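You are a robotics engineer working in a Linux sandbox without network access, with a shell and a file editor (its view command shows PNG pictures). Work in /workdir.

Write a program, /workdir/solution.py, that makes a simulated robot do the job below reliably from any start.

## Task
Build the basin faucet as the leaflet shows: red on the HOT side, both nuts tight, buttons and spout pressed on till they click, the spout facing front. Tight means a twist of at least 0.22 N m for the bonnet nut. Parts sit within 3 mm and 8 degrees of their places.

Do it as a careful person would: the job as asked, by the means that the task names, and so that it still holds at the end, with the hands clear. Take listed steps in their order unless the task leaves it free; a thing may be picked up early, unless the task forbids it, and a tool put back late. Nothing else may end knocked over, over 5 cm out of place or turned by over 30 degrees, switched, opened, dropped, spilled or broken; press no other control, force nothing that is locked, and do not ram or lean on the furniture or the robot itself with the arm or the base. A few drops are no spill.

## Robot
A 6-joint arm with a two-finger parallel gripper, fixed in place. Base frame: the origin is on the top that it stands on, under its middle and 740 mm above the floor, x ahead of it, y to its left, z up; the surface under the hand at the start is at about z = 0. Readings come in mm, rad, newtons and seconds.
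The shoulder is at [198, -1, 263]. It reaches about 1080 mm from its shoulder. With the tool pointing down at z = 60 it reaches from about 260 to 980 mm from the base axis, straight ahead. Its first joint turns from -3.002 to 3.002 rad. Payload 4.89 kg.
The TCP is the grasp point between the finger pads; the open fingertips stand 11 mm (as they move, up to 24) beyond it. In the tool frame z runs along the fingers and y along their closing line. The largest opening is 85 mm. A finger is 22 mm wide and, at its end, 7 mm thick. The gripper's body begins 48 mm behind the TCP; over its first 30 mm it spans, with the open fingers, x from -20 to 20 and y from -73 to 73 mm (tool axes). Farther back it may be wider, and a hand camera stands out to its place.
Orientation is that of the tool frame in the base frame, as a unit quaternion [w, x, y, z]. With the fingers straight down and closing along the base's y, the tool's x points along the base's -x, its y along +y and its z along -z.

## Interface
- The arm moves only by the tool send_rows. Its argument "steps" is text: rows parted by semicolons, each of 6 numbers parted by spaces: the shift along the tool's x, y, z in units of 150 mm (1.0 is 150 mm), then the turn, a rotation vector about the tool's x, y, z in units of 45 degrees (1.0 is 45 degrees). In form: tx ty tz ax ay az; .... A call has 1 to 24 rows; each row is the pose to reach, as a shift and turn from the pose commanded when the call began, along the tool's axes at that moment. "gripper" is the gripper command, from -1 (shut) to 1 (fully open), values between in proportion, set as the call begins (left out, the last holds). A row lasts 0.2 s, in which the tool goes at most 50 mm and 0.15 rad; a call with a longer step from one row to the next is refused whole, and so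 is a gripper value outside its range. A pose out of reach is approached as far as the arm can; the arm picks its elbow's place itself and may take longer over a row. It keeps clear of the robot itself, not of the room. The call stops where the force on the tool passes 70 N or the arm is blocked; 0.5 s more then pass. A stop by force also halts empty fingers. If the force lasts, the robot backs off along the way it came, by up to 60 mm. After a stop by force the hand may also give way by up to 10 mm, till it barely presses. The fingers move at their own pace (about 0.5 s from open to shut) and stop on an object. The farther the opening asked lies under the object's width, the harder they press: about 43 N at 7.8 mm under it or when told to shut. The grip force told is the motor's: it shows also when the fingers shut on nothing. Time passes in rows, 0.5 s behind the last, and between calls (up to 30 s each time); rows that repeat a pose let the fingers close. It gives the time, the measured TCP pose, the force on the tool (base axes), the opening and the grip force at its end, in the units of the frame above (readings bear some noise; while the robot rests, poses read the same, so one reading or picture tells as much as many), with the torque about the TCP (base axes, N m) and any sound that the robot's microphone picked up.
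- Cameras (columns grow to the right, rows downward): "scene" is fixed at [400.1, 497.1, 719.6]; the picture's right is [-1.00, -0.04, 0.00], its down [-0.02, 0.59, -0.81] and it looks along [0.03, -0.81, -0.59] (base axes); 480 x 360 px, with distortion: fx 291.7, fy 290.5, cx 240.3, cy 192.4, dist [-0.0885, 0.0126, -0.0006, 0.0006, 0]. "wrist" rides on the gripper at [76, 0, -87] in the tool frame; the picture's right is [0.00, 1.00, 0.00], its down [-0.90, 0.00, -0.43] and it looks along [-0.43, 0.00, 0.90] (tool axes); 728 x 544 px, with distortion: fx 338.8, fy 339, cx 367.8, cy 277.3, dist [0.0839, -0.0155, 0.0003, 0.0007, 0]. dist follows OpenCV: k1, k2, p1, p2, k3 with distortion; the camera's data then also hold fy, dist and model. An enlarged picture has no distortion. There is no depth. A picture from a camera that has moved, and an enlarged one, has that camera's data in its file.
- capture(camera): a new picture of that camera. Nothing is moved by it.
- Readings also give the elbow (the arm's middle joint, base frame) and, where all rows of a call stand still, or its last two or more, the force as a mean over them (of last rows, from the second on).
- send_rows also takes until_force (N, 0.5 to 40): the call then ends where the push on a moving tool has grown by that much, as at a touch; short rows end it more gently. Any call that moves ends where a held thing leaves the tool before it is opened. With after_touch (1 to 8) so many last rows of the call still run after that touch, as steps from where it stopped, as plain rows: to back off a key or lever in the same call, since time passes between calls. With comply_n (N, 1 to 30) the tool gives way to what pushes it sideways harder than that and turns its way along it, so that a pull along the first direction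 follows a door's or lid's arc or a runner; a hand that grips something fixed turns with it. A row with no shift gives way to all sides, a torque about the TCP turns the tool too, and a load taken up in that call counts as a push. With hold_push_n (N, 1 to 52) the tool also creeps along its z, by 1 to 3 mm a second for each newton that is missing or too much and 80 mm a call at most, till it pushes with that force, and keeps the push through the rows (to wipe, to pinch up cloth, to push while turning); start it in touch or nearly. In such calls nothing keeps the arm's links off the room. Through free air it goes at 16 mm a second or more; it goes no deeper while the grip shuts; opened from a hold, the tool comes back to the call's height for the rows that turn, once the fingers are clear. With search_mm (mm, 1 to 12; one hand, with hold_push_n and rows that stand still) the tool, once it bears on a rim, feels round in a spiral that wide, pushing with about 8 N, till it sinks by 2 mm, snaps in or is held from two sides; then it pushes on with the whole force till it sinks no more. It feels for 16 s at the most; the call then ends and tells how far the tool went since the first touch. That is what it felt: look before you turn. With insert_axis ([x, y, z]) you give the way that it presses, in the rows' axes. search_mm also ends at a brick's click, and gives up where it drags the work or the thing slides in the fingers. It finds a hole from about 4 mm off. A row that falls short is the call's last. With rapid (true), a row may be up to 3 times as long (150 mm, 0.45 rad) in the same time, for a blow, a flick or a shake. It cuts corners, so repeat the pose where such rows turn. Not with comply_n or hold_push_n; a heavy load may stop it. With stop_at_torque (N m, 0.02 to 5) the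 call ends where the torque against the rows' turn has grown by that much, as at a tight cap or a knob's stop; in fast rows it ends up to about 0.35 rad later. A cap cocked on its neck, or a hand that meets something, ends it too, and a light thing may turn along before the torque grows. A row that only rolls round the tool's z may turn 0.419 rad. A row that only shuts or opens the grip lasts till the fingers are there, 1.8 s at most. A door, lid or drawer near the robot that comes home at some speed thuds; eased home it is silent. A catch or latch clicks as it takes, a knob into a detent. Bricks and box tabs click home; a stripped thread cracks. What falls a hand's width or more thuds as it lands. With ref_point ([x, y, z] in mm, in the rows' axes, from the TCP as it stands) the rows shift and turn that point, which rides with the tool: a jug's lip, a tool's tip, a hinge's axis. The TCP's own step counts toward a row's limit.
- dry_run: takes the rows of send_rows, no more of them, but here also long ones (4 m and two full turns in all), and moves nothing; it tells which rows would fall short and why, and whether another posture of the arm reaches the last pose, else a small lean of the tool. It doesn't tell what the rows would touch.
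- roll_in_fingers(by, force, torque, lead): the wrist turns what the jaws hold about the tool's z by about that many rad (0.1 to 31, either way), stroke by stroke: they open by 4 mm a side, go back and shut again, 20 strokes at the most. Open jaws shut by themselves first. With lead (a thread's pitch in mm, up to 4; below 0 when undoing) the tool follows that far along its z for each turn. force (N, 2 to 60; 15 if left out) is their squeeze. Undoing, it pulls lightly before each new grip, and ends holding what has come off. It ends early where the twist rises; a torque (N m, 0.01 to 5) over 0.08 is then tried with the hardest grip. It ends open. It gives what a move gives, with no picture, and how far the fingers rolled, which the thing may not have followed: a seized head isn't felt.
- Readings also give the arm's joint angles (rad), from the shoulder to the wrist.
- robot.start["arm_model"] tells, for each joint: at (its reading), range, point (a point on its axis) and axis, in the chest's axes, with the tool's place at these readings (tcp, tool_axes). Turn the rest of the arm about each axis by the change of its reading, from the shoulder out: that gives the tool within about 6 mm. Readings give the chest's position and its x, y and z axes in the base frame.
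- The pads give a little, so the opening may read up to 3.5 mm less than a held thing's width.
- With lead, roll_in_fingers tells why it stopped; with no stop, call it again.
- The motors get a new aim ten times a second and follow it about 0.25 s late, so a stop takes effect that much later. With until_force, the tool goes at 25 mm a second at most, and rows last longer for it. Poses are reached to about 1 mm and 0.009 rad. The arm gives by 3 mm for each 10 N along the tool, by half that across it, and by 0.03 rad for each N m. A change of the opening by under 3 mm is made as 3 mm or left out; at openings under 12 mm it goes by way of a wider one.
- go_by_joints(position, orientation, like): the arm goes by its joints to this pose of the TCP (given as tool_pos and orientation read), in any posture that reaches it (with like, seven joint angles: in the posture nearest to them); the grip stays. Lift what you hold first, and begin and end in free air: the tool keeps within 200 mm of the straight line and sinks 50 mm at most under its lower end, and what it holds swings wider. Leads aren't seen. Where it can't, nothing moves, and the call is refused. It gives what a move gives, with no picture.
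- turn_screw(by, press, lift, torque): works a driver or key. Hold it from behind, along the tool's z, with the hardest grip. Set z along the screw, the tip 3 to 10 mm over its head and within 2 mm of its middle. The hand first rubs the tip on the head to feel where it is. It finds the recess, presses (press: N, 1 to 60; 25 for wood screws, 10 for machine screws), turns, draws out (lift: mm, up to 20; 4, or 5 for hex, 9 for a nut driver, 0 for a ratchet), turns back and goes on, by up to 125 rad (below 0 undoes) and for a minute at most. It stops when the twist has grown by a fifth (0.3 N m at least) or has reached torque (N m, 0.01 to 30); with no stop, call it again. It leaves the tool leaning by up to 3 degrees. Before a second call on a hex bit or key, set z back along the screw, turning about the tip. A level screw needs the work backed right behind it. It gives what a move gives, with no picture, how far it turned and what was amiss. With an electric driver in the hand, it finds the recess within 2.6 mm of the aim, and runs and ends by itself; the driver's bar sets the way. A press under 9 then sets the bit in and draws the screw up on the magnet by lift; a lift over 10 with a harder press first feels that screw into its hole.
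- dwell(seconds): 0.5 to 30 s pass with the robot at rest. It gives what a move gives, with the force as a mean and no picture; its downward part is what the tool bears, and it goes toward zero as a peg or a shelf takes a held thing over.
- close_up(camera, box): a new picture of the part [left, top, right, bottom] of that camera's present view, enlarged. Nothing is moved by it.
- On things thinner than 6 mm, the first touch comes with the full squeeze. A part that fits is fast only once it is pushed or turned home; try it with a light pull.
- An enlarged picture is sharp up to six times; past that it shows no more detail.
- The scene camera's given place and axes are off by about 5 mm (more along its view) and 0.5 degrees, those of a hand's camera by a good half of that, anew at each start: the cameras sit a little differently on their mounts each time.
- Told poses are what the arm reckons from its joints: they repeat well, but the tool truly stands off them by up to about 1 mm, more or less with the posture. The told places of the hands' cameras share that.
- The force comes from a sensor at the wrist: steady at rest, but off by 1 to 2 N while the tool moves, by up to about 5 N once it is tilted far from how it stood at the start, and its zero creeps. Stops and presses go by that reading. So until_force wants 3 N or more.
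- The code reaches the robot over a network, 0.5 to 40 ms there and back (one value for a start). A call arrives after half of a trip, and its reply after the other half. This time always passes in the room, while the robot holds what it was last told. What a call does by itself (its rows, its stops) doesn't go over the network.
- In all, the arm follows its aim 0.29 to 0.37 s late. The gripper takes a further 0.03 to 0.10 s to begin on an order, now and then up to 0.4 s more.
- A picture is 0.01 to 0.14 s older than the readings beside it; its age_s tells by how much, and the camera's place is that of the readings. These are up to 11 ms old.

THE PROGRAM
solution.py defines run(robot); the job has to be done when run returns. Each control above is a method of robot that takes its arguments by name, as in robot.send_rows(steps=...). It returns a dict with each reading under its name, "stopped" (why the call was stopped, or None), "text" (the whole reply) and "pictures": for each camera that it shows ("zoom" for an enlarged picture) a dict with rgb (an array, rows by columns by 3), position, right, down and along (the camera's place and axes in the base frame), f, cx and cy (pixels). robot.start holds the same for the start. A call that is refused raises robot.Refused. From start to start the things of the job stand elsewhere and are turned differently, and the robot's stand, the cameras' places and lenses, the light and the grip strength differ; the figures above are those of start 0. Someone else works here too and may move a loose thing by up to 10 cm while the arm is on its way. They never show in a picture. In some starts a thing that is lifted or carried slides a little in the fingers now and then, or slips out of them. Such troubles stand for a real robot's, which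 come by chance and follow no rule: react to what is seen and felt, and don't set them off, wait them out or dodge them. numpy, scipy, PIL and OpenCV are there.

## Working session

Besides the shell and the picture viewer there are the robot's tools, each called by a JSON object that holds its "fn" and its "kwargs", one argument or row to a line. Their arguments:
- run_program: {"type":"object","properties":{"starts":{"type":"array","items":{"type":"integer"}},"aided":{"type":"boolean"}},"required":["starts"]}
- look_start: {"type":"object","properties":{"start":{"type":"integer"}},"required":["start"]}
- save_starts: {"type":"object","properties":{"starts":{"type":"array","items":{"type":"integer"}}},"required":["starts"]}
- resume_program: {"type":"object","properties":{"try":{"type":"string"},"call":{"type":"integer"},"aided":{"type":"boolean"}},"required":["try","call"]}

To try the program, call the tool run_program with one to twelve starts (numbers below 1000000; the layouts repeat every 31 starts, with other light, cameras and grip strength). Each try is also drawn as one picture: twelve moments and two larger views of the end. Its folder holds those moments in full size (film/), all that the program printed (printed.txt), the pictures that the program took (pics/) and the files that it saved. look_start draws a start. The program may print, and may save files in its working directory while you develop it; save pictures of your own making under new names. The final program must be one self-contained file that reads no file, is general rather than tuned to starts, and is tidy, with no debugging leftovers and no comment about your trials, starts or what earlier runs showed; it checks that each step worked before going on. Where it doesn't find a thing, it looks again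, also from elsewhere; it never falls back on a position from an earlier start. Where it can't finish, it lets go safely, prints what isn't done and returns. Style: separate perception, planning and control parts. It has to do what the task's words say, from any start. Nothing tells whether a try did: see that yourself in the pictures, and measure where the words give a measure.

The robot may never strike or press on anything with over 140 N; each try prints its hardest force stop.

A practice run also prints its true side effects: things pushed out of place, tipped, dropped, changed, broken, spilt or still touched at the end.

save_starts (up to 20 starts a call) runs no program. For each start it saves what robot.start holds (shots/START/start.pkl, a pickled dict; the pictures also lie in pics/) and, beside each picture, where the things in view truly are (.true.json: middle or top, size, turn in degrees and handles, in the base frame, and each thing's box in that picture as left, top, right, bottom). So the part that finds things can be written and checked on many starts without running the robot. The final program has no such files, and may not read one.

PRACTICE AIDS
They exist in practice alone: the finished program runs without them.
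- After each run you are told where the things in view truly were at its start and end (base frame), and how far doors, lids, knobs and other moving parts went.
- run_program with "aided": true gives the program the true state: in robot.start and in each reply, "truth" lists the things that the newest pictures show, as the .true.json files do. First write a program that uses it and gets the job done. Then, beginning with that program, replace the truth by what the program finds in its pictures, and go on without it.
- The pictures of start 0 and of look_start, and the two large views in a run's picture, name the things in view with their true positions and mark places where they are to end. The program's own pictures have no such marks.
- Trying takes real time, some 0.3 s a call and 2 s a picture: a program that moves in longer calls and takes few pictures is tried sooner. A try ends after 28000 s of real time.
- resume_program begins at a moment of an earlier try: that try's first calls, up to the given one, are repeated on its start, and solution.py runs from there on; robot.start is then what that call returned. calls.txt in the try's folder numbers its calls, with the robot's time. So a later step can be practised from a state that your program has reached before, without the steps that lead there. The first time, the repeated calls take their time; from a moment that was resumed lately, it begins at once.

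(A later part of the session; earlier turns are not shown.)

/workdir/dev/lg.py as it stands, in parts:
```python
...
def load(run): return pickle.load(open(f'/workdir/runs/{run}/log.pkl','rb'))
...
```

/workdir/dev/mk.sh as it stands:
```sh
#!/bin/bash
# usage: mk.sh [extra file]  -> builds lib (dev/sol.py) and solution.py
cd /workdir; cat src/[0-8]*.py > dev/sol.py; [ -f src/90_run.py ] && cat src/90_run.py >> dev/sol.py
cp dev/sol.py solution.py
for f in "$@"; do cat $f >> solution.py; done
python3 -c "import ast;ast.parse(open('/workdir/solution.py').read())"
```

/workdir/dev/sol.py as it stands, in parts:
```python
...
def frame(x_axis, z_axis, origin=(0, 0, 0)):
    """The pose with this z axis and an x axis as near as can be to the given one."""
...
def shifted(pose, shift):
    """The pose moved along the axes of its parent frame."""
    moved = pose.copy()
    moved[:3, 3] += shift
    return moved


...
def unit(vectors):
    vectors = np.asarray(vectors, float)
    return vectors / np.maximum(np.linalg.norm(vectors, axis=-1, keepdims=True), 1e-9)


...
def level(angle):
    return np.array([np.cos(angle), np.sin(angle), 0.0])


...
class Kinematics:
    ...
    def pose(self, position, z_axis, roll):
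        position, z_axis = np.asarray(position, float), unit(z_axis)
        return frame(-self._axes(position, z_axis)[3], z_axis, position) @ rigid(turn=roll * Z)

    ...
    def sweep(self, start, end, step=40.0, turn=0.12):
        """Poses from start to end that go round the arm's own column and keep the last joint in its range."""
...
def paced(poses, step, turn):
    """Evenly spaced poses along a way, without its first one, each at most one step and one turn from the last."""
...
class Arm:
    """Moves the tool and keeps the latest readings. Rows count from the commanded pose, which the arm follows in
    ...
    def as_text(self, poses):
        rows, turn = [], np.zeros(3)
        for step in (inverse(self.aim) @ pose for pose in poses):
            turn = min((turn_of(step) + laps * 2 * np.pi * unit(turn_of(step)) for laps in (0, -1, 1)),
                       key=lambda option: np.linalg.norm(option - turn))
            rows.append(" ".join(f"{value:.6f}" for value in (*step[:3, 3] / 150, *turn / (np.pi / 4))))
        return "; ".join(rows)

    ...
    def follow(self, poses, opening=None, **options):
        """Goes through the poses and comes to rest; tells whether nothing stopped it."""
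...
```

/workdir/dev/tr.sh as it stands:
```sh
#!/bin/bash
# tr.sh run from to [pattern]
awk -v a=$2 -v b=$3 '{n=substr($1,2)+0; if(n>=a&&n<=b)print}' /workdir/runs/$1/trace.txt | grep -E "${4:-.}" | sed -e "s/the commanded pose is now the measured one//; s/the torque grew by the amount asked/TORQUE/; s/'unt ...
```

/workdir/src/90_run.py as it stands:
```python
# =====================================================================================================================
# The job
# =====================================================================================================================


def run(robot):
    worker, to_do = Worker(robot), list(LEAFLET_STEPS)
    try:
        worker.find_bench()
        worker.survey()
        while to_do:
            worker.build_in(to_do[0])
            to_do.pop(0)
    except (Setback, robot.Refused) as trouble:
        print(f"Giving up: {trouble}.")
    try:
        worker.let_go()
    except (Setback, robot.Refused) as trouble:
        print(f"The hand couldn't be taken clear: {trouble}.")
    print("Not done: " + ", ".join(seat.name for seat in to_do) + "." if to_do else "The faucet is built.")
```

{"fn": "run_program", "kwargs": {
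  "starts": [0,2,3,4,6,13,14,15,16,26,27,28],
  "aided": true
}}

```text
start 0: the program ran to its end; ended at 973 s after 563 calls; force stops 0; side effects: none; picture: runs/018_start0/film.png
truly, at the start (base frame, mm): valve cartridge middle [609.0, -323.0, 38.0], turned 36.0 degrees; trim cover middle [640.0, -164.0, 17.0], turned 74.0 degrees; cross handle middle [332.0, -367.0, 9.0], turned -95.0 degrees; valve cartridge middle [869.0, -200.0, 37.0], turned -72.0 degrees; trim cover middle [438.0, -461.0, 17.0], turned 66.0 degrees; cross handle middle [604.0, -389.0, 9.0], turned 7.0 degrees; spout seal middle [718.0, -347.0, 5.0], turned -136.0 degrees; lift rod middle [872.0, -306.0, 63.0], turned 155.0 degrees; bonnet nut middle [708.0, -75.0, 7.0], turned 42.0 degrees; index button middle [288.0, -469.0, 8.0], turned 112.0 degrees; bonnet nut middle [841.0, -130.0, 7.0], turned -161.0 degrees; index button middle [470.0, -374.0, 8.0], turned 136.0 degrees; swan spout middle [806.0, -321.0, 98.0], turned -25.0 degrees
truly, at the end (base frame, mm): trim cover middle [602.0, -261.0, 67.0], turned 43.0 degrees; cross handle middle [498.0, -260.0, 93.0], turned 90.0 degrees; trim cover middle [498.0, -260.0, 67.0], turned 81.0 degrees; cross handle middle [602.0, -260.0, 93.0], turned 0.0 degrees; spout seal middle [552.0, -254.0, 77.0], turned -86.0 degrees; lift rod middle [872.0, -306.0, 63.0], turned 155.0 degrees; index button middle [602.0, -260.0, 110.0], turned 157.0 degrees; index button middle [498.0, -260.0, 110.0], turned 163.0 degrees; swan spout middle [806.0, -321.0, 98.0], turned -25.0 degrees; leaflet middle [544.0, -608.0, 133.0], turned 179.0 degrees
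handle on the COLD side: the handle stuck 6 mm above its seat
spout seal: the seal isn't down on its seat
spout seal: the seal isn't down on its seat
spout seal: the seal isn't down on its seat
spout seal: the seal isn't down on its seat
spout seal: the seal isn't down on its seat
spout seal: the seal isn't down on its seat
spout seal: the seal isn't down on its seat
Giving up: the spout seal failed 7 times.
Not done: spout seal, spout, lift rod.

start 2: the program ran to its end; ended at 836 s after 543 calls; force stops 0; side effects: none; picture: runs/018_start2/film.png
truly, at the start (base frame, mm): valve cartridge middle [807.0, -462.0, 37.0], turned 107.0 degrees; trim cover middle [413.0, -365.0, 17.0], turned -43.0 degrees; cross handle middle [483.0, -117.0, 9.0], turned 107.0 degrees; valve cartridge middle [889.0, -398.0, 37.0], turned -178.0 degrees; trim cover middle [581.0, -381.0, 17.0], turned 95.0 degrees; cross handle middle [203.0, -339.0, 9.0], turned 174.0 degrees; spout seal middle [701.0, -391.0, 5.0], turned -141.0 degrees; lift rod middle [814.0, -340.0, 63.0], turned 180.0 degrees; bonnet nut middle [692.0, -139.0, 7.0], turned 178.0 degrees; index button middle [325.0, -324.0, 8.0], turned 162.0 degrees; bonnet nut middle [785.0, -265.0, 7.0], turned -166.0 degrees; index button middle [262.0, -293.0, 8.0], turned 175.0 degrees; swan spout middle [760.0, -382.0, 98.0], turned 0.0 degrees; leaflet middle [485.0, -592.0, 133.0], turned -176.0 degrees
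truly, at the end (base frame, mm): trim cover middle [602.0, -261.0, 67.0], turned -29.0 degrees; cross handle middle [602.0, -260.0, 93.0], turned 90.0 degrees; trim cover middle [497.0, -260.0, 67.0], turned 81.0 degrees; cross handle middle [498.0, -260.0, 93.0], turned -179.0 degrees; spout seal middle [550.0, -254.0, 55.0], turned 143.0 degrees; lift rod middle [549.0, -281.0, 87.0], turned 135.0 degrees; index button middle [602.0, -260.0, 110.0], turned -168.0 degrees; index button middle [498.0, -260.0, 110.0], turned -174.0 degrees; swan spout middle [550.0, -215.0, 137.0], turned 180.0 degrees; leaflet middle [485.0, -592.0, 133.0], turned -176.0 degrees
blue cartridge on the COLD side: the blue cartridge stuck 31 mm above its seat
blue cartridge on the COLD side: the blue cartridge is no longer where it was
The faucet is built.

start 3: the program ran to its end; ended at 455 s after 293 calls; force stops 0; side effects: faucet bell1 is still touched; picture: runs/018_start3/film.png
truly, at the start (base frame, mm): valve cartridge middle [595.0, -137.0, 37.0], turned 138.0 degrees; trim cover middle [530.0, -130.0, 17.0], turned 30.0 degrees; cross handle middle [600.0, -398.0, 9.0], turned -136.0 degrees; valve cartridge middle [728.0, -453.0, 37.0], turned 103.0 degrees; trim cover middle [247.0, -182.0, 17.0], turned 175.0 degrees; cross handle middle [293.0, -494.0, 9.0], turned 128.0 degrees; spout seal middle [880.0, -124.0, 5.0], turned 122.0 degrees; lift rod middle [786.0, -302.0, 63.0], turned -179.0 degrees; bonnet nut middle [708.0, -199.0, 7.0], turned -150.0 degrees; index button middle [412.0, -352.0, 8.0], turned -49.0 degrees; bonnet nut middle [715.0, -107.0, 7.0], turned 158.0 degrees; index button middle [460.0, -436.0, 8.0], turned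 -42.0 degrees; swan spout middle [733.0, -345.0, 98.0], turned 1.0 degrees
truly, at the end (base frame, mm): valve cartridge middle [602.0, -260.0, 75.0], turned 123.0 degrees; trim cover middle [602.0, -260.0, 67.0], turned 15.0 degrees; cross handle middle [600.0, -398.0, 9.0], turned -136.0 degrees; valve cartridge middle [498.0, -260.0, 75.0], turned 103.0 degrees; trim cover middle [179.0, -432.0, 289.0], turned 19.0 degrees; cross handle middle [293.0, -494.0, 9.0], turned 128.0 degrees; spout seal middle [880.0, -124.0, 5.0], turned 122.0 degrees; lift rod middle [786.0, -302.0, 63.0], turned -179.0 degrees; index button middle [412.0, -352.0, 8.0], turned -49.0 degrees; bonnet nut middle [498.0, -260.0, 64.0], turned 127.0 degrees; index button middle [460.0, -436.0, 8.0], turned -42.0 degrees; swan spout middle [733.0, -345.0, 98.0], turned 1.0 degrees
cover on the COLD side: the arm stopped on its way (stopped in row 8: the held thing left the tool; the commanded pose is now the measured one)
cover on the COLD side: the arm stopped on its way (fell short)
cover on the COLD side: the arm stopped on its way (fell short)
cover on the COLD side: the arm stopped on its way (fell short)
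cover on the COLD side: the arm stopped on its way (fell short)
cover on the COLD side: the arm stopped on its way (fell short)
cover on the COLD side: the arm stopped on its way (fell short)
Giving up: the cover on the COLD side failed 7 times.
The hand couldn't be taken clear: the arm stopped on its way (fell short).
Not done: cover on the COLD side, handle on the HOT side, handle on the COLD side, red button on the HOT side, blue button on the COLD side, spout seal, spout, lift rod.

start 4: the program ran to its end; ended at 677 s after 445 calls; force stops 0; side effects: none; picture: runs/018_start4/film.png
truly, at the start (base frame, mm): valve cartridge middle [601.0, -350.0, 37.0], turned 47.0 degrees; trim cover middle [513.0, -423.0, 17.0], turned 150.0 degrees; cross handle middle [398.0, -419.0, 9.0], turned 87.0 degrees; valve cartridge middle [603.0, -106.0, 37.0], turned -141.0 degrees; trim cover middle [469.0, -334.0, 17.0], turned 37.0 degrees; cross handle middle [195.0, -240.0, 9.0], turned -84.0 degrees; spout seal middle [847.0, -213.0, 5.0], turned -27.0 degrees; lift rod middle [781.0, -336.0, 63.0], turned 179.0 degrees; bonnet nut middle [760.0, -219.0, 7.0], turned 28.0 degrees; index button middle [208.0, -442.0, 8.0], turned 130.0 degrees; bonnet nut middle [793.0, -103.0, 7.0], turned -2.0 degrees; index button middle [388.0, -282.0, 8.0], turned -8.0 degrees; swan spout middle [726.0, -376.0, 98.0], turned -2.0 degrees; leaflet middle [576.0, -596.0, 133.0], turned 178.0 degrees
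truly, at the end (base frame, mm): trim cover middle [498.0, -261.0, 67.0], turned 150.0 degrees; cross handle middle [601.0, -260.0, 93.0], turned 90.0 degrees; trim cover middle [602.0, -260.0, 67.0], turned 68.0 degrees; cross handle middle [497.0, -260.0, 93.0], turned -89.0 degrees; spout seal middle [550.0, -254.0, 55.0], turned -36.0 degrees; lift rod middle [553.0, -281.0, 87.0], turned 148.0 degrees; index button middle [602.0, -260.0, 110.0], turned 176.0 degrees; index button middle [498.0, -260.0, 110.0], turned 8.0 degrees; swan spout middle [550.0, -215.0, 137.0], turned 180.0 degrees; leaflet middle [576.0, -596.0, 133.0], turned 178.0 degrees; valve rack middle [806.0, -336.0, 22.0], turned 179.0 degrees
spout seal: the seal isn't down on its seat
The faucet is built.

start 6: the program ran to its end; ended at 728 s after 485 calls; force stops 0; side effects: none; picture: runs/018_start6/film.png
truly, at the start (base frame, mm): valve cartridge middle [879.0, -313.0, 37.0], turned 8.0 degrees; trim cover middle [549.0, -356.0, 17.0], turned -63.0 degrees; cross handle middle [366.0, -309.0, 9.0], turned 147.0 degrees; valve cartridge middle [725.0, -243.0, 37.0], turned -13.0 degrees; trim cover middle [345.0, -222.0, 17.0], turned 179.0 degrees; cross handle middle [194.0, -387.0, 9.0], turned 42.0 degrees; spout seal middle [979.0, -258.0, 5.0], turned 162.0 degrees; lift rod middle [690.0, -350.0, 63.0], turned -157.0 degrees; bonnet nut middle [653.0, -155.0, 7.0], turned -155.0 degrees; bonnet nut middle [821.0, -237.0, 7.0], turned 100.0 degrees; swan spout middle [656.0, -410.0, 98.0], turned 23.0 degrees; valve rack middle [714.0, -340.0, 22.0], turned -157.0 degrees
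truly, at the end (base frame, mm): trim cover middle [602.0, -260.0, 67.0], turned -63.0 degrees; cross handle middle [602.0, -260.0, 93.0], turned 180.0 degrees; trim cover middle [497.0, -260.0, 67.0], turned 178.0 degrees; cross handle middle [498.0, -260.0, 93.0], turned 90.0 degrees; spout seal middle [548.0, -255.0, 77.0], turned 63.0 degrees; lift rod middle [690.0, -350.0, 63.0], turned -157.0 degrees; index button middle [602.0, -260.0, 110.0], turned -132.0 degrees; index button middle [498.0, -260.0, 110.0], turned 118.0 degrees; swan spout middle [656.0, -410.0, 98.0], turned 23.0 degrees; valve rack middle [714.0, -340.0, 22.0], turned -157.0 degrees; leaflet middle [622.0, -598.0, 133.0], turned 177.0 degrees
spout seal: the seal isn't down on its seat
spout seal: the seal isn't down on its seat
spout seal: the seal isn't down on its seat
spout seal: the seal isn't down on its seat
spout seal: the seal isn't down on its seat
spout seal: the seal isn't down on its seat
spout seal: the seal isn't down on its seat
Giving up: the spout seal failed 7 times.
Not done: spout seal, spout, lift rod.

start 13: the program ran to its end; ended at 507 s after 397 calls; force stops 0; side effects: none; picture: runs/018_start13/film.png
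truly, at the start (base frame, mm): valve cartridge middle [537.0, -424.0, 37.0], turned -41.0 degrees; trim cover middle [227.0, -186.0, 17.0], turned -95.0 degrees; cross handle middle [356.0, -416.0, 9.0], turned -105.0 degrees; valve cartridge middle [611.0, -217.0, 37.0], turned -50.0 degrees; trim cover middle [62.0, -274.0, 17.0], turned 149.0 degrees; cross handle middle [38.0, -444.0, 9.0], turned 61.0 degrees; spout seal middle [423.0, -75.0, 5.0], turned 46.0 degrees; lift rod middle [554.0, -390.0, 63.0], turned 156.0 degrees; bonnet nut middle [539.0, -242.0, 7.0], turned 179.0 degrees; index button middle [145.0, -300.0, 8.0], turned -135.0 degrees; bonnet nut middle [609.0, -146.0, 7.0], turned 45.0 degrees; index button middle [235.0, -350.0, 8.0], turned -57.0 degrees; swan spout middle [488.0, -407.0, 98.0], turned -24.0 degrees
truly, at the end (base frame, mm): valve cartridge middle [402.0, -260.0, 75.0], turned -41.0 degrees; trim cover middle [402.0, -260.0, 67.0], turned -62.0 degrees; cross handle middle [356.0, -416.0, 9.0], turned -105.0 degrees; valve cartridge middle [298.0, -260.0, 75.0], turned -75.0 degrees; trim cover middle [62.0, -274.0, 17.0], turned 149.0 degrees; cross handle middle [38.0, -444.0, 9.0], turned 61.0 degrees; lift rod middle [554.0, -390.0, 63.0], turned 156.0 degrees; index button middle [145.0, -300.0, 8.0], turned -135.0 degrees; bonnet nut middle [298.0, -260.0, 64.0], turned 0.0 degrees; index button middle [235.0, -350.0, 8.0], turned -57.0 degrees; swan spout middle [488.0, -407.0, 98.0], turned -24.0 degrees; leaflet middle [326.0, -603.0, 133.0], turned 177.0 degrees
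cover on the COLD side: there is no room to take the cover
cover on the COLD side: there is no room to take the cover
cover on the COLD side: there is no room to take the cover
cover on the COLD side: there is no room to take the cover
cover on the COLD side: there is no room to take the cover
cover on the COLD side: there is no room to take the cover
cover on the COLD side: there is no room to take the cover
Giving up: the cover on the COLD side failed 7 times.
Not done: cover on the COLD side, handle on the HOT side, handle on the COLD side, red button on the HOT side, blue button on the COLD side, spout seal, spout, lift rod.

start 14: the program ran to its end; ended at 451 s after 286 calls; force stops 0; side effects: none; picture: runs/018_start14/film.png
truly, at the start (base frame, mm): valve cartridge middle [795.0, -262.0, 37.0], turned -176.0 degrees; trim cover middle [386.0, -145.0, 17.0], turned 83.0 degrees; cross handle middle [244.0, -321.0, 9.0], turned 153.0 degrees; valve cartridge middle [959.0, -219.0, 37.0], turned 70.0 degrees; trim cover middle [421.0, -382.0, 17.0], turned 59.0 degrees; cross handle middle [31.0, -301.0, 9.0], turned -100.0 degrees; spout seal middle [705.0, -281.0, 5.0], turned 151.0 degrees; lift rod middle [581.0, -352.0, 63.0], turned -176.0 degrees; bonnet nut middle [644.0, -96.0, 7.0], turned 143.0 degrees; index button middle [201.0, -433.0, 8.0], turned 162.0 degrees; bonnet nut middle [758.0, -177.0, 7.0], turned -178.0 degrees; index button middle [276.0, -436.0, 8.0], turned -56.0 degrees; swan spout middle [530.0, -397.0, 98.0], turned 4.0 degrees; valve rack middle [608.0, -350.0, 22.0], turned -176.0 degrees; leaflet middle [531.0, -581.0, 133.0], turned 176.0 degrees
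truly, at the end (base frame, mm): valve cartridge middle [502.0, -260.0, 75.0], turned 169.0 degrees; trim cover middle [501.0, -260.0, 67.0], turned 68.0 degrees; cross handle middle [502.0, -260.0, 93.0], turned -179.0 degrees; valve cartridge middle [398.0, -260.0, 75.0], turned 43.0 degrees; trim cover middle [398.0, -260.0, 67.0], turned 44.0 degrees; cross handle middle [31.0, -301.0, 9.0], turned -100.0 degrees; spout seal middle [705.0, -281.0, 5.0], turned 151.0 degrees; lift rod middle [581.0, -352.0, 63.0], turned -176.0 degrees; index button middle [201.0, -433.0, 8.0], turned 162.0 degrees; index button middle [276.0, -436.0, 8.0], turned -56.0 degrees; swan spout middle [530.0, -397.0, 98.0], turned 4.0 degrees
handle on the COLD side: the arm stopped on its way (fell short)
handle on the COLD side: the arm stopped on its way (fell short)
handle on the COLD side: the arm stopped on its way (fell short)
handle on the COLD side: the arm stopped on its way (fell short)
handle on the COLD side: the arm stopped on its way (fell short)
handle on the COLD side: the arm stopped on its way (fell short)
handle on the COLD side: the arm stopped on its way (fell short)
Giving up: the handle on the COLD side failed 7 times.
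Not done: handle on the COLD side, red button on the HOT side, blue button on the COLD side, spout seal, spout, lift rod.

start 15: the program ran to its end; ended at 342 s after 216 calls; force stops 0; side effects: none; picture: runs/018_start15/film.png
truly, at the start (base frame, mm): valve cartridge middle [913.0, -272.0, 37.0], turned -147.0 degrees; trim cover middle [44.0, -303.0, 17.0], turned -130.0 degrees; cross handle middle [297.0, -337.0, 9.0], turned 98.0 degrees; valve cartridge middle [563.0, -397.0, 37.0], turned -13.0 degrees; trim cover middle [212.0, -180.0, 17.0], turned -151.0 degrees; cross handle middle [454.0, -385.0, 9.0], turned -136.0 degrees; spout seal middle [679.0, -196.0, 5.0], turned -33.0 degrees; lift rod middle [724.0, -360.0, 63.0], turned -177.0 degrees; bonnet nut middle [521.0, -132.0, 7.0], turned 29.0 degrees; index button middle [182.0, -302.0, 8.0], turned -131.0 degrees; bonnet nut middle [700.0, -116.0, 7.0], turned -176.0 degrees; index button middle [267.0, -404.0, 8.0], turned 60.0 degrees; swan spout middle [673.0, -404.0, 98.0], turned 3.0 degrees
truly, at the end (base frame, mm): valve cartridge middle [502.0, -260.0, 75.0], turned -178.0 degrees; trim cover middle [44.0, -303.0, 17.0], turned -130.0 degrees; cross handle middle [297.0, -337.0, 9.0], turned 98.0 degrees; valve cartridge middle [398.0, -260.0, 75.0], turned -13.0 degrees; trim cover middle [212.0, -180.0, 17.0], turned -151.0 degrees; cross handle middle [454.0, -385.0, 9.0], turned -136.0 degrees; spout seal middle [679.0, -196.0, 5.0], turned -33.0 degrees; lift rod middle [724.0, -360.0, 63.0], turned -177.0 degrees; bonnet nut middle [398.0, -260.0, 64.0], turned 28.0 degrees; index button middle [182.0, -302.0, 8.0], turned -131.0 degrees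; bonnet nut middle [502.0, -260.0, 64.0], turned 150.0 degrees; index button middle [267.0, -404.0, 8.0], turned 60.0 degrees; swan spout middle [673.0, -404.0, 98.0], turned 3.0 degrees
cover on the HOT side: the arm stopped on its way (fell short)
cover on the HOT side: the arm stopped on its way (fell short)
cover on the HOT side: the arm stopped on its way (fell short)
cover on the HOT side: the arm stopped on its way (fell short)
cover on the HOT side: the arm stopped on its way (fell short)
cover on the HOT side: the arm stopped on its way (fell short)
cover on the HOT side: the arm stopped on its way (fell short)
Giving up: the cover on the HOT side failed 7 times.
Not done: cover on the HOT side, cover on the COLD side, handle on the HOT side, handle on the COLD side, red button on the HOT side, blue button on the COLD side, spout seal, spout, lift rod.

start 16: the program ran to its end; ended at 32 s after 17 calls; force stops 0; side effects: none; picture: runs/018_start16/film.png
truly, at the start (base frame, mm): valve cartridge middle [23.0, 838.0, 37.0], turned 56.0 degrees; trim cover middle [264.0, 298.0, 17.0], turned -107.0 degrees; cross handle middle [380.0, 516.0, 9.0], turned -30.0 degrees; valve cartridge middle [194.0, 672.0, 14.0], turned -100.0 degrees; trim cover middle [147.0, 481.0, 17.0], turned -14.0 degrees; cross handle middle [268.0, 378.0, 9.0], turned -1.0 degrees; spout seal middle [352.0, 677.0, 5.0], turned -108.0 degrees; lift rod middle [346.0, 863.0, 63.0], turned -96.0 degrees; bonnet nut middle [175.0, 764.0, 7.0], turned 74.0 degrees; index button middle [449.0, 197.0, 8.0], turned -66.0 degrees; bonnet nut middle [161.0, 827.0, 7.0], turned -104.0 degrees; index button middle [366.0, 343.0, 8.0], turned 118.0 degrees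; swan spout middle [382.0, 805.0, 98.0], turned 84.0 degrees; leaflet middle [572.0, 514.0, 133.0], turned -102.0 degrees
truly, at the end (base frame, mm): valve cartridge middle [23.0, 838.0, 37.0], turned 56.0 degrees; trim cover middle [264.0, 298.0, 17.0], turned -107.0 degrees; cross handle middle [380.0, 516.0, 9.0], turned -30.0 degrees; valve cartridge middle [194.0, 672.0, 14.0], turned -100.0 degrees; trim cover middle [147.0, 481.0, 17.0], turned -14.0 degrees; cross handle middle [268.0, 378.0, 9.0], turned -1.0 degrees; spout seal middle [352.0, 677.0, 5.0], turned -108.0 degrees; lift rod middle [346.0, 863.0, 63.0], turned -96.0 degrees; bonnet nut middle [175.0, 764.0, 7.0], turned 74.0 degrees; index button middle [449.0, 197.0, 8.0], turned -66.0 degrees; bonnet nut middle [161.0, 827.0, 7.0], turned -104.0 degrees; index button middle [366.0, 343.0, 8.0], turned 118.0 degrees; swan spout middle [382.0, 805.0, 98.0], turned 84.0 degrees
Giving up: the arm stopped on its way (fell short).
Not done: red cartridge on the HOT side, blue cartridge on the COLD side, nut on the HOT side, nut on the COLD side, cover on the HOT side, cover on the COLD side, handle on the HOT side, handle on the COLD side, red button on the HOT side, blue button on the COLD side, spout seal, spout, lift rod.

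start 26: the program ran to its end; ended at 1075 s after 672 calls; force stops 0; side effects: none; picture: runs/018_start26/film.png
truly, at the start (base frame, mm): valve cartridge middle [912.0, -116.0, 37.0], turned -160.0 degrees; trim cover middle [549.0, -394.0, 17.0], turned 168.0 degrees; cross handle middle [482.0, -106.0, 9.0], turned -156.0 degrees; valve cartridge middle [736.0, -267.0, 14.0], turned 75.0 degrees; trim cover middle [312.0, -393.0, 17.0], turned -52.0 degrees; cross handle middle [356.0, -246.0, 9.0], turned 106.0 degrees; spout seal middle [626.0, -90.0, 5.0], turned 37.0 degrees; lift rod middle [805.0, -313.0, 63.0], turned 176.0 degrees; bonnet nut middle [680.0, -72.0, 7.0], turned -172.0 degrees; bonnet nut middle [749.0, -137.0, 7.0], turned -174.0 degrees; index button middle [353.0, -315.0, 8.0], turned -52.0 degrees; swan spout middle [748.0, -350.0, 98.0], turned -5.0 degrees; leaflet middle [483.0, -603.0, 133.0], turned 178.0 degrees
truly, at the end (base frame, mm): trim cover middle [497.0, -259.0, 67.0], turned -177.0 degrees; cross handle middle [497.0, -260.0, 93.0], turned -180.0 degrees; trim cover middle [602.0, -261.0, 67.0], turned -21.0 degrees; cross handle middle [602.0, -261.0, 93.0], turned 78.0 degrees; spout seal middle [550.0, -254.0, 55.0], turned 59.0 degrees; lift rod middle [600.0, -332.0, 30.0], turned 30.0 degrees; index button middle [602.0, -260.0, 110.0], turned -105.0 degrees; index button middle [498.0, -260.0, 110.0], turned 58.0 degrees; swan spout middle [550.0, -215.0, 137.0], turned -180.0 degrees; leaflet middle [483.0, -603.0, 133.0], turned 178.0 degrees; valve rack middle [831.0, -315.0, 22.0], turned 176.0 degrees
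blue cartridge on the COLD side: the fingers closed to 24 mm and missed the blue cartridge
blue button on the COLD side: the blue button isn't down on its seat
blue button on the COLD side: the blue button couldn't be taken in a way to fit it
lift rod: the rod isn't down on its seat
lift rod: the rod isn't down on its seat
The faucet is built.

start 27: the program ran to its end; ended at 641 s after 417 calls; force stops 0; side effects: none; picture: runs/018_start27/film.png
truly, at the start (base frame, mm): valve cartridge middle [444.0, -232.0, 37.0], turned -74.0 degrees; trim cover middle [692.0, -96.0, 17.0], turned 175.0 degrees; cross handle middle [462.0, -337.0, 9.0], turned -103.0 degrees; valve cartridge middle [555.0, 48.0, 37.0], turned 129.0 degrees; trim cover middle [931.0, -243.0, 17.0], turned -25.0 degrees; cross handle middle [812.0, -186.0, 9.0], turned 47.0 degrees; spout seal middle [327.0, -214.0, 5.0], turned 174.0 degrees; lift rod middle [547.0, -44.0, 63.0], turned -36.0 degrees; bonnet nut middle [396.0, -117.0, 7.0], turned -21.0 degrees; index button middle [795.0, -426.0, 8.0], turned -11.0 degrees; bonnet nut middle [332.0, 13.0, 7.0], turned -71.0 degrees; index button middle [848.0, -385.0, 8.0], turned -176.0 degrees; swan spout middle [615.0, -41.0, 98.0], turned 144.0 degrees; valve rack middle [526.0, -29.0, 22.0], turned -36.0 degrees; leaflet middle [824.0, 27.0, 133.0], turned -41.0 degrees
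truly, at the end (base frame, mm): trim cover middle [537.0, -168.0, 67.0], turned 160.0 degrees; cross handle middle [610.0, -242.0, 93.0], turned -45.0 degrees; trim cover middle [609.0, -241.0, 67.0], turned -36.0 degrees; cross handle middle [536.0, -168.0, 93.0], turned 45.0 degrees; spout seal middle [569.0, -209.0, 55.0], turned -129.0 degrees; lift rod middle [589.0, -192.0, 87.0], turned 30.0 degrees; index button middle [536.0, -168.0, 110.0], turned -11.0 degrees; index button middle [609.0, -242.0, 110.0], turned -175.0 degrees; swan spout middle [541.0, -237.0, 137.0], turned -45.0 degrees; valve rack middle [526.0, -28.0, 22.0], turned -36.0 degrees; leaflet middle [824.0, 27.0, 133.0], turned -41.0 degrees
nut on the COLD side: the nut is no longer where it was
The faucet is built.

start 28: the program ran to its end; ended at 1429 s after 1072 calls; force stops 0; side effects: none; picture: runs/018_start28/film.png
truly, at the start (base frame, mm): valve cartridge middle [529.0, -69.0, 37.0], turned 124.0 degrees; trim cover middle [312.0, -265.0, 17.0], turned 121.0 degrees; cross handle middle [450.0, -107.0, 9.0], turned -86.0 degrees; valve cartridge middle [588.0, 269.0, 37.0], turned 115.0 degrees; trim cover middle [316.0, 129.0, 17.0], turned -100.0 degrees; cross handle middle [238.0, -121.0, 9.0], turned 115.0 degrees; spout seal middle [679.0, 352.0, 5.0], turned -100.0 degrees; lift rod middle [586.0, 106.0, 63.0], turned -123.0 degrees; bonnet nut middle [447.0, 171.0, 7.0], turned -72.0 degrees; bonnet nut middle [475.0, 293.0, 7.0], turned -119.0 degrees; index button middle [405.0, -229.0, 8.0], turned -37.0 degrees; swan spout middle [592.0, 38.0, 98.0], turned 57.0 degrees; leaflet middle [577.0, -243.0, 133.0], turned -135.0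 degrees
truly, at the end (base frame, mm): valve cartridge middle [397.0, 30.0, 75.0], turned 128.0 degrees; trim cover middle [312.0, -265.0, 17.0], turned 121.0 degrees; cross handle middle [450.0, -107.0, 9.0], turned -86.0 degrees; valve cartridge middle [324.0, -43.0, 75.0], turned -84.0 degrees; trim cover middle [316.0, 129.0, 17.0], turned -100.0 degrees; cross handle middle [238.0, -121.0, 9.0], turned 115.0 degrees; spout seal middle [679.0, 352.0, 5.0], turned -100.0 degrees; lift rod middle [586.0, 106.0, 63.0], turned -123.0 degrees; bonnet nut middle [475.0, 219.0, 7.0], turned -60.0 degrees; bonnet nut middle [397.0, 30.0, 64.0], turned 135.0 degrees; swan spout middle [592.0, 38.0, 98.0], turned 57.0 degrees; valve rack middle [600.0, 128.0, 22.0], turned -123.0 degrees
blue cartridge on the COLD side: the blue cartridge couldn't be taken in a way to fit it
blue cartridge on the COLD side: the blue cartridge couldn't be taken in a way to fit it
blue cartridge on the COLD side: the blue cartridge couldn't be taken in a way to fit it
nut on the COLD side: the nut couldn't be taken in a way to fit it
nut on the COLD side: the nut couldn't be taken in a way to fit it
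nut on the COLD side: the nut couldn't be taken in a way to fit it
nut on the COLD side: the nut couldn't be taken in a way to fit it
nut on the COLD side: the nut couldn't be taken in a way to fit it
nut on the COLD side: the nut couldn't be taken in a way to fit it
nut on the COLD side: the nut couldn't be taken in a way to fit it
Giving up: the nut on the COLD side failed 7 times.
Not done: nut on the COLD side, cover on the HOT side, cover on the COLD side, handle on the HOT side, handle on the COLD side, red button on the HOT side, blue button on the COLD side, spout seal, spout, lift rod.
```

```bash
cd /workdir; W=330 dev/tr.sh 018_start16 0 20 | tail -8; echo; W=330 dev/tr.sh 018_start15 192 202 | tail -8; echo; W=330 dev/tr.sh 018_start14 262 272 | tail -6; echo; W=330 dev/tr.sh 018_start3 262 279 | grep -v truth | tail -14
```

```text
[1 2s] send 2 [319.7 474.6 360.2] j6 0.82 F [0.1, -0.4, -0.5] Mz 0.0 w 85.2 g 0.0 
[15 27s] calib 0.117 [-0.88 1.21 -4.8 ] [-5.95 -3.72 -3.56] [260.22 550.33 -0.08] [ -0.33 -0.78 -1570.22]
[15 27s] reading_offset -> [0.18 0.68 0. ] 
[16 31s] send 18 {g: 1.0} [ 168.1 -104.8 360. ] j6 0.068 F [0.1, -0.6, 0.2] Mz -0.02 w 85.2 g 0.2 out of reach, approached as far as the arm can: row 9 (row 9: the arm would meet the robot's body; short by 4.0 mm and 0.035 rad)
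[16 31s] SETBACK the arm stopped on its way (fell short)
[17 32s] send 2 [ 167.9 -104.9 360. ] j6 0.065 F [0.1, -0.3, 0.4] Mz -0.01 w 85.2 g 0.1 

[198 318s] pull_tight 0.30 -> 0.33 
[199 319s] send 1 {g: 0.11} [51.6 -0.7 83.5] j6 -2.176 F [0.6, -0.3, 0.2] Mz -0.01 w 47.2 g 0.1 
[201 320s] truth [('tridge', (51.4, -0.7), 38.0, 0, -13.0), ('et nut', (51.4, -0.7), 57.0, 0, 28.0)]
[201 320s] part_on_axis -> nut@[52. -0.2 57.6] lean0.1 q0.64 
[201 320s] inspect nut on the COLD side -> nut@[52. -0.2 57.6] lean0.1 q0.64 
[201 320s] build_in nut on the COLD side -> None (2.5s)
[202 323s] send 13 {g: 0.41} [359.5 58.6 158.8] j6 -2.18 F [0.3, -0.5, 0.4] Mz -0.01 w 60.5 g 0.0 out of reach, approached as far as the arm can: row 10 (row 10: the arm would meet the robot's body; short by 17.0 mm and 0.052 rad)
[202 323s] SETBACK the arm stopped on its way (fell short)

[271 428s] truth [(' cover', (-50.8, 0.3), 50.0, 0, 68.0), ('handle', (-51.8, 0.3), 84.0, 0, -179.0), ('et nut', (-51.8, 0.3), 57.0, 0, 116.0)]
[271 428s] part_on_axis -> handle@[-52.1 -0.4 84.4] lean0.0 q0.68 
[271 428s] inspect handle on the HOT side -> handle@[-52.1 -0.4 84.4] lean0.0 q0.68 
[271 428s] build_in handle on the HOT side -> None (2.2s)
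[272 431s] send 16 {g: 0.41} [357.4 78.2 151.5] j6 -1.59 F [-0.2, 0.0, 0.3] Mz 0.02 w 60.4 g 0.1 out of reach, approached as far as the arm can: row 13 (row 13: the arm would meet the robot's body; short by 35.0 mm and 0.122 rad)
[272 431s] SETBACK the arm stopped on its way (fell short)

[266 417s] fit_freely -> cover@[236. 109.7 34.1] lean179.3 q0.62 
[266 417s] grasps cover@[236. 109.7 34.1] lean179.3 q0.75 cover on the COLD side -> [Grasp(c43.4 o63 w45 fit0 tilt126 [10.52 0. 5.26]), Grasp(c43.4 o63 w45 fit0 tilt126 [10.52 0. 5.26]), Grasp(c43.4 o63 w45 fit0 tilt126 [10.52 0. 5.26])] (4.8s)
[269 426s] pinpoint -> cover@[235.4 110.1 34.1] lean179.3 q0.66 
[270 427s] send 2 [178. 126.1 65.3] j6 -0.436 F [1.0, 1.0, 1.5] Mz 0.16 w 63.2 g 0.0 
[271 431s] send 14 {uf: 6} [225.4 112.7 28.6] j6 -0.476 F [1.0, 0.0, 1.3] Mz 0.05 w 63.2 g 0.1 
[272 432s] send 1 {g: -1.0} [225.2 112.8 28.9] j6 -0.475 F [0.2, 0.5, 2.2] Mz 0.11 w 44.5 g 40.6 
[273 432s] fit_in_hand -> cover@[235.5 110. 34.3] lean179.1 q0.55 
[273 432s] measure_load -> 0.54 
[275 437s] send 16 [373.7 161.3 60.7] j6 -1.072 F [-0.4, 0.7, 2.3] Mz -0.06 w 44.5 g 40.4 out of reach, approached as far as the arm can: row 13 (row 13: the arm would meet the robot's body; short by 6.0 mm and 0.052 rad)
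[275 437s] SETBACK the arm stopped on its way (fell short)
[277 439s] fit_in_hand -> cover@[378.9 157.5 91.3] lean98.1 q0.62 
[277 439s] measure_load -> 0.90 
[278 440s] send 6 [373.9 162.4 100.9] j6 -1.07 F [-0.7, 0.8, 1.4] Mz -0.04 w 44.5 g 40.3 out of reach, approached as far as the arm can: row 2 (row 2: the arm would meet the robot's body; short by 11.0 mm and 0.087 rad)
[278 440s] SETBACK the arm stopped on its way (fell short)
```

```bash
cd /workdir && head -c 600 runs/018_start16/calls.txt; echo; tail -2 runs/018_start16/calls.txt | cut -c1-300; ls runs/018_start16/film runs/018_start14/film; python3 - <<'E'
import pickle,numpy as np
np.set_printoptions(suppress=True,precision=2,linewidth=200)
for s in (16,14,0):
    st=pickle.load(open(f'/workdir/shots/{s}/start.pkl','rb'))
    print(s,st['tool_pos'],st['joint angles'],st['elbow'],st['chest position'])
    m=st['arm_model']; print({k:(np.array(v).tolist() if k in('range','point') else '') for k,v in m.items()}) if s==16 else 0
E
python3 - <<'E'
import cv2,glob,numpy as np
ims=[cv2.imread(sorted(glob.glob(f'/workdir/runs/018_start{s}/film/*'))[-1]) for s in (16,14,15,3)]
print([i.shape for i in ims])
ims=[cv2.resize(i,(600,450)) for i in ims]
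cv2.imwrite('/workdir/v/a.png',np.vstack([np.hstack(ims[:2]),np.hstack(ims[2:])]))
E
```

```text
1 1.7 s send_rows
2 4.7 s send_rows
3 4.8 s capture
4 7.9 s send_rows
5 7.9 s close_up
6 9.6 s send_rows
7 9.6 s close_up
8 14.1 s send_rows
9 14.1 s close_up
10 19.6 s send_rows
11 22.9 s send_rows
12 22.9 s close_up
13 26.0 s send_rows
14 26.0 s close_up
15 27.3 s send_rows
16 31.3 s send_rows
17 32.3 s send_rows

16 31.3 s send_rows
17 32.3 s send_rows
runs/018_start14/film:
00_0s.png
01_25s.png
02_60s.png
03_85s.png
04_110s.png
05_137s.png
06_165s.png
07_206s.png
08_259s.png
09_325s.png
10_384s.png
11_451s.png

runs/018_start16/film:
00_0s.png
01_8s.png
02_8s.png
03_14s.png
04_14s.png
05_20s.png
06_20s.png
07_26s.png
08_26s.png
09_31s.png
10_31s.png
11_32s.png
16 [319.8, 474.5, 346.0] [0.82, 0.105, 0.0, 1.717, 1.822, 1.571, 0.82] [85.0, 37.0, 686.1] [0.0, 0.1, 263.0]
{'at': '', 'range': [[-2.96706, 2.96706], [-1.65806, 1.95477], [0.0, 0.0], [0.03491, 2.86234], [-1.15192, 4.76475], [-2.96706, 2.96706], [-3.05433, 3.05433]], 'point': [[60.0, 0.0, 0.0], [-40.9, 94.2, 0.0], [-40.9, 94.2, 0.0], [85.4, 37.4, 422.7], [344.4, 315.0, 325.3], [251.6, 401.7, 325.3], [319.8, 474.7, 225.2]], 'axis': '', 'slides': '', 'tcp': '', 'tool_axes': ''}
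14 [456.6, -212.2, 304.6] [-0.792, -0.087, 0.0, 2.023, 1.936, 1.573, -0.794] [39.1, 31.0, 686.0] [-0.0, 0.2, 263.0]
0 [190.3, -529.0, 352.8] [-1.578, 0.11, 0.0, 1.695, 1.805, 1.571, -1.578] [67.1, -47.0, 684.9] [-0.0, -0.0, 262.9]
[(400, 640, 3), (400, 640, 3), (400, 640, 3), (400, 640, 3)]
```

View /workdir/v/a.png

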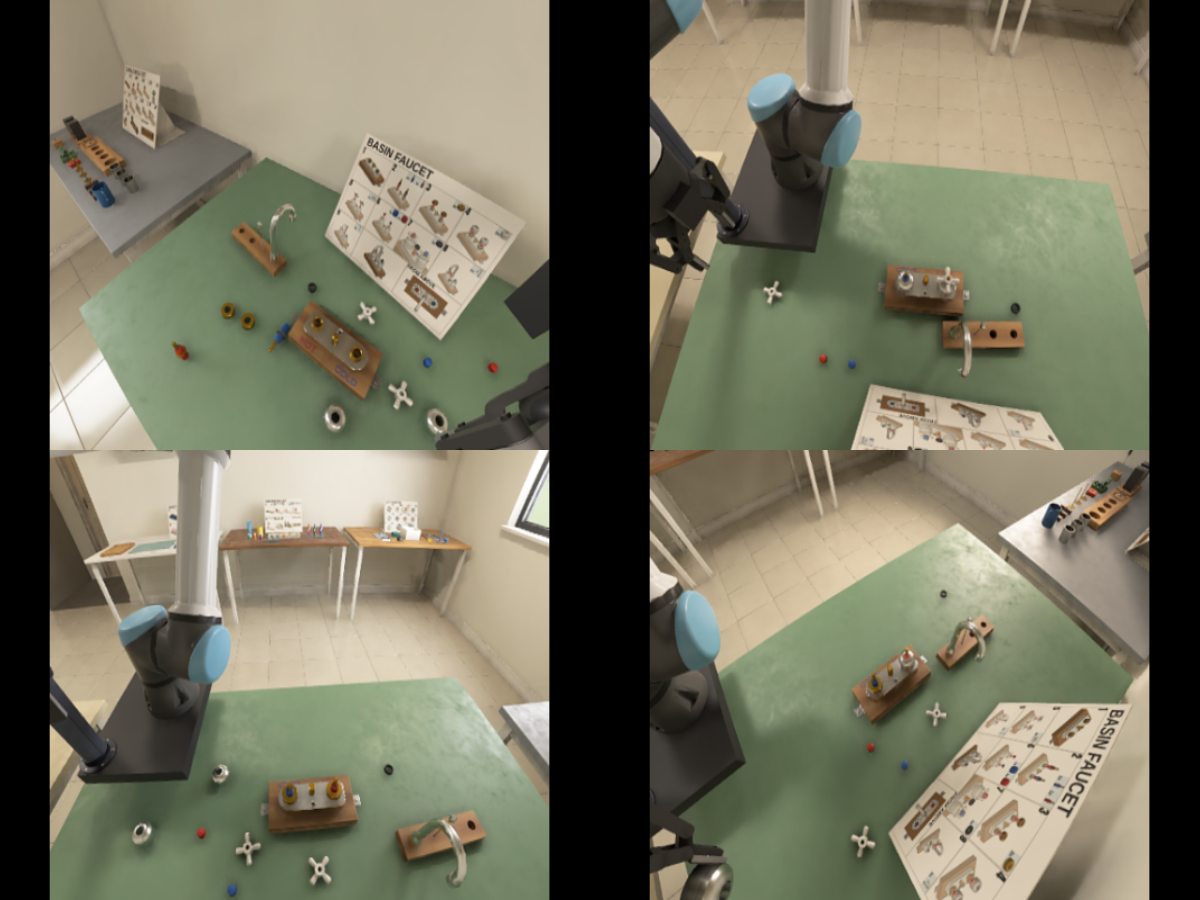

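```bash
cd /workdir && python3 - <<'E'
import pickle,numpy as np,glob,cv2
np.set_printoptions(suppress=True,precision=2,linewidth=200)
for s in range(31):
    st=pickle.load(open(f'/workdir/shots/{s}/start.pkl','rb')); p=st['pictures']['scene']
    print(s,np.round(p['position']),np.round(p['along'],2),end=' | ' if s%3<2 else '\n')
print(st.keys())
ims=[cv2.imread(f'/workdir/runs/018_start16/film/{n}.png') for n in ('00_0s','03_14s','07_26s','09_31s')]
cv2.imwrite('/workdir/v/a.png',np.vstack([np.hstack(ims[:2]),np.hstack(ims[2:])]))
E
cat dev/scan.py | head -40
```

```text
0 [400. 497. 720.] [ 0.03 -0.81 -0.59] | 1 [401. 497. 560.] [ 0.15 -0.85 -0.51] | 2 [ 401. -498.  559.] [ 0.22  0.59 -0.78]
3 [ 401. -499.  558.] [ 0.26  0.34 -0.9 ] | 4 [ 400. -499.  718.] [-0.03  0.37 -0.93] | 5 [ 221. -499.  718.] [ 0.29  0.3  -0.91]
6 [220. 497. 560.] [ 0.1  -0.86 -0.49] | 7 [402. 648. 719.] [ 0.47 -0.55 -0.69] | 8 [ 221. -498.  559.] [ 0.28  0.43 -0.86]
9 [399. 497. 560.] [-0.2  -0.86 -0.47] | 10 [399. 647. 560.] [-0.19 -0.89 -0.42] | 11 [401. 647. 561.] [ 0.38 -0.9  -0.21]
12 [ 222. -498.  560.] [ 0.52  0.61 -0.6 ] | 13 [ 221. -498.  559.] [ 0.22  0.52 -0.82] | 14 [ 400. -498.  718.] [-0.04  0.46 -0.89]
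15 [ 400. -497.  559.] [ 0.06  0.73 -0.68] | 16 [ 52. 501. 559.] [ 0.54  0.39 -0.75] | 17 [401. 647. 720.] [ 0.37 -0.8  -0.48]
18 [ 222. -498.  719.] [ 0.52  0.49 -0.7 ] | 19 [ 400. -500.  718.] [-0.15 -0.1  -0.98] | 20 [221. 497. 720.] [ 0.24 -0.75 -0.62]
21 [400. 647. 720.] [ 0.1  -0.78 -0.61] | 22 [400. 647. 719.] [ 0.11 -0.76 -0.64] | 23 [400. 497. 560.] [-0.12 -0.92 -0.38]
24 [ 222. -498.  559.] [ 0.51  0.43 -0.75] | 25 [400. 647. 720.] [ 0.08 -0.81 -0.59] | 26 [400. 498. 719.] [-0.01 -0.66 -0.75]
27 [ 402. -498.  559.] [ 0.5   0.5  -0.71] | 28 [400. 497. 559.] [ 0.   -0.71 -0.7 ] | 29 [ 222. -499.  559.] [ 0.53  0.32 -0.79]
30 [  52. -500.  559.] [ 0.67  0.12 -0.73] | dict_keys(['stopped', 'text', 'time', 'tool_pos', 'orientation', 'wrist_force', 'moment', 'width', 'gripper_force', 'joint angles', 'elbow', 'chest position', 'chest axes', 'pictures', 'arm_model'])
def run(robot):
    arm=Arm(robot); kin=arm.kinematics
    print(kin.upper_arm,kin.forearm,kin.aside,kin.wrist,kin.tool)
    first=True
    for bearing in (-0.9,0.0,0.8):
        p0=kin.pose(kin.shoulder*[1,1,0]+450*level(bearing)+[0,0,360],-Z,0)
        arm.follow(kin.sweep(arm.aim,p0))
        for z in (25,90,160,240,320,400):
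            out=[]
            for roll in (0,1.57,-1.57,2.9):
                ps=[kin.pose(kin.shoulder*[1,1,0]+r*level(bearing)+[0,0,z],-Z,roll) for r in range(380,150,-10)]
                r=robot.dry_run(steps=arm.as_text([kin.pose(p0[:3,3],-Z,roll)]+ps))
                if first: print({k:v for k,v in r.items() if k not in robot.start},r['text'][-600:]); first=False
                out.append(str(r.get('would fall short'))[:70])
            print(bearing,z,out)
```

View /workdir/v/a.png

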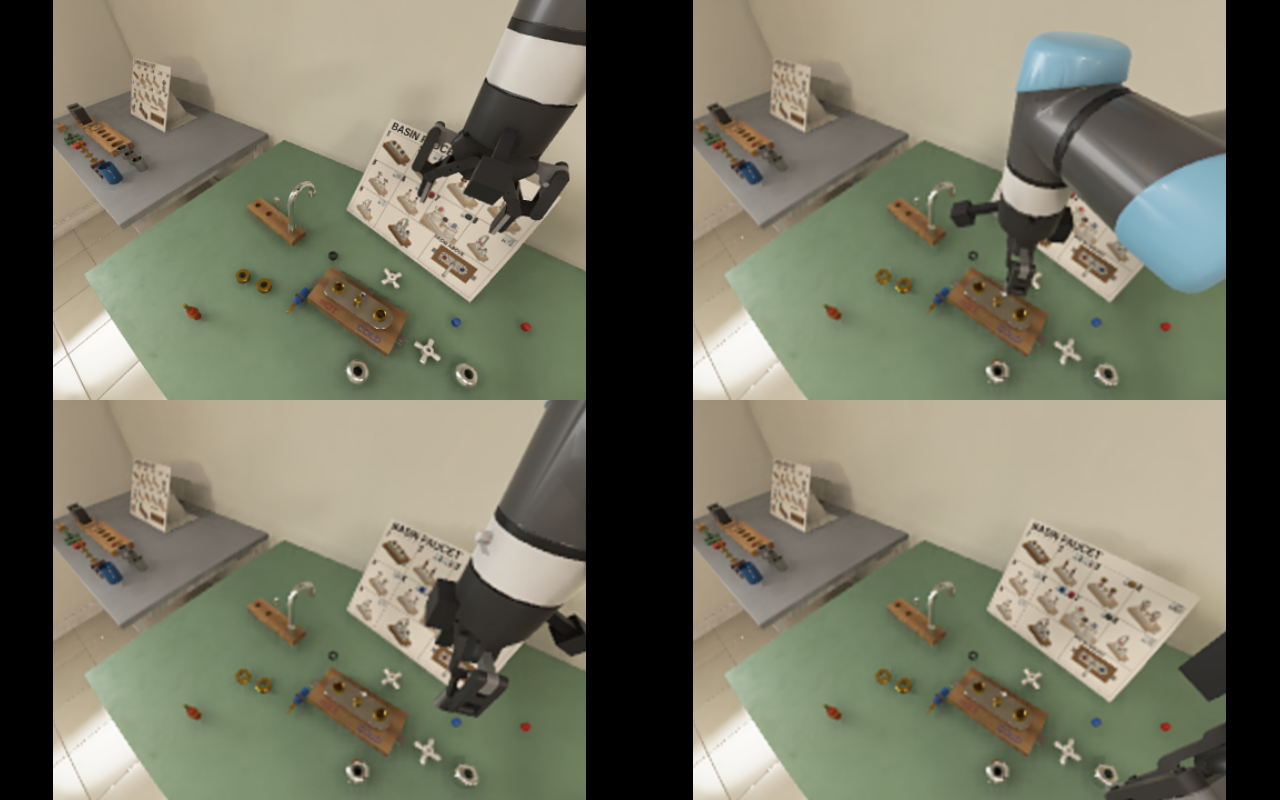

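```bash
cd /workdir && cat > dev/scan2.py <<'E'

import pickle
def run(robot):
    arm=Arm(robot); kin=arm.kinematics; cam=np.array(robot.start['pictures']['scene']['position']); side=np.sign(cam[1])
    axis=kin.shoulder*[1,1,0]
    b0=-0.2*side
    arm.follow(paced([arm.aim,shifted(arm.aim,(330-arm.aim[2,3])*Z)],30,0.1))
    p0=kin.pose(axis+550*level(b0)+[0,0,330],-Z,0)
    arm.follow(kin.sweep(arm.aim,p0)); print('at',arm.pose[:3,3].round(),arm.stopped)
    out=[]
    for r in (260,300,350,420,500,600,700,800):
        for z in (25,150,260,360):
            ps=[kin.pose(axis+r*level(b0+side*np.radians(a))+[0,0,z],-Z,0) for a in np.arange(0,139,6)]
            rep=robot.dry_run(steps=arm.as_text(ps)) if r<600 else robot.dry_run(steps=arm.as_text(ps[:22]))
            out.append((r,z,ps,rep.get('would fall short'),rep['text']))
    pics=[]
    for r,z in ((650,330),(480,250)):
        pos=axis+r*level(b0)+[0,0,z]
        target=np.array([30,side*300,430.]); d=unit(target-pos)
        d=unit(np.r_[d[:2],-0.25]); 
        tool=frame(-Z,d,pos)
        ok=arm.follow(paced([arm.aim,tool],30,0.1)); print(ok,arm.stopped)
        pics.append(robot.capture(camera='wrist')['pictures']['wrist'])
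    pickle.dump(dict(out=out,pics=pics,start=robot.start),open('scan.pkl','wb'))
E
dev/mk.sh dev/scan2.py
```

```text
(no output)
```

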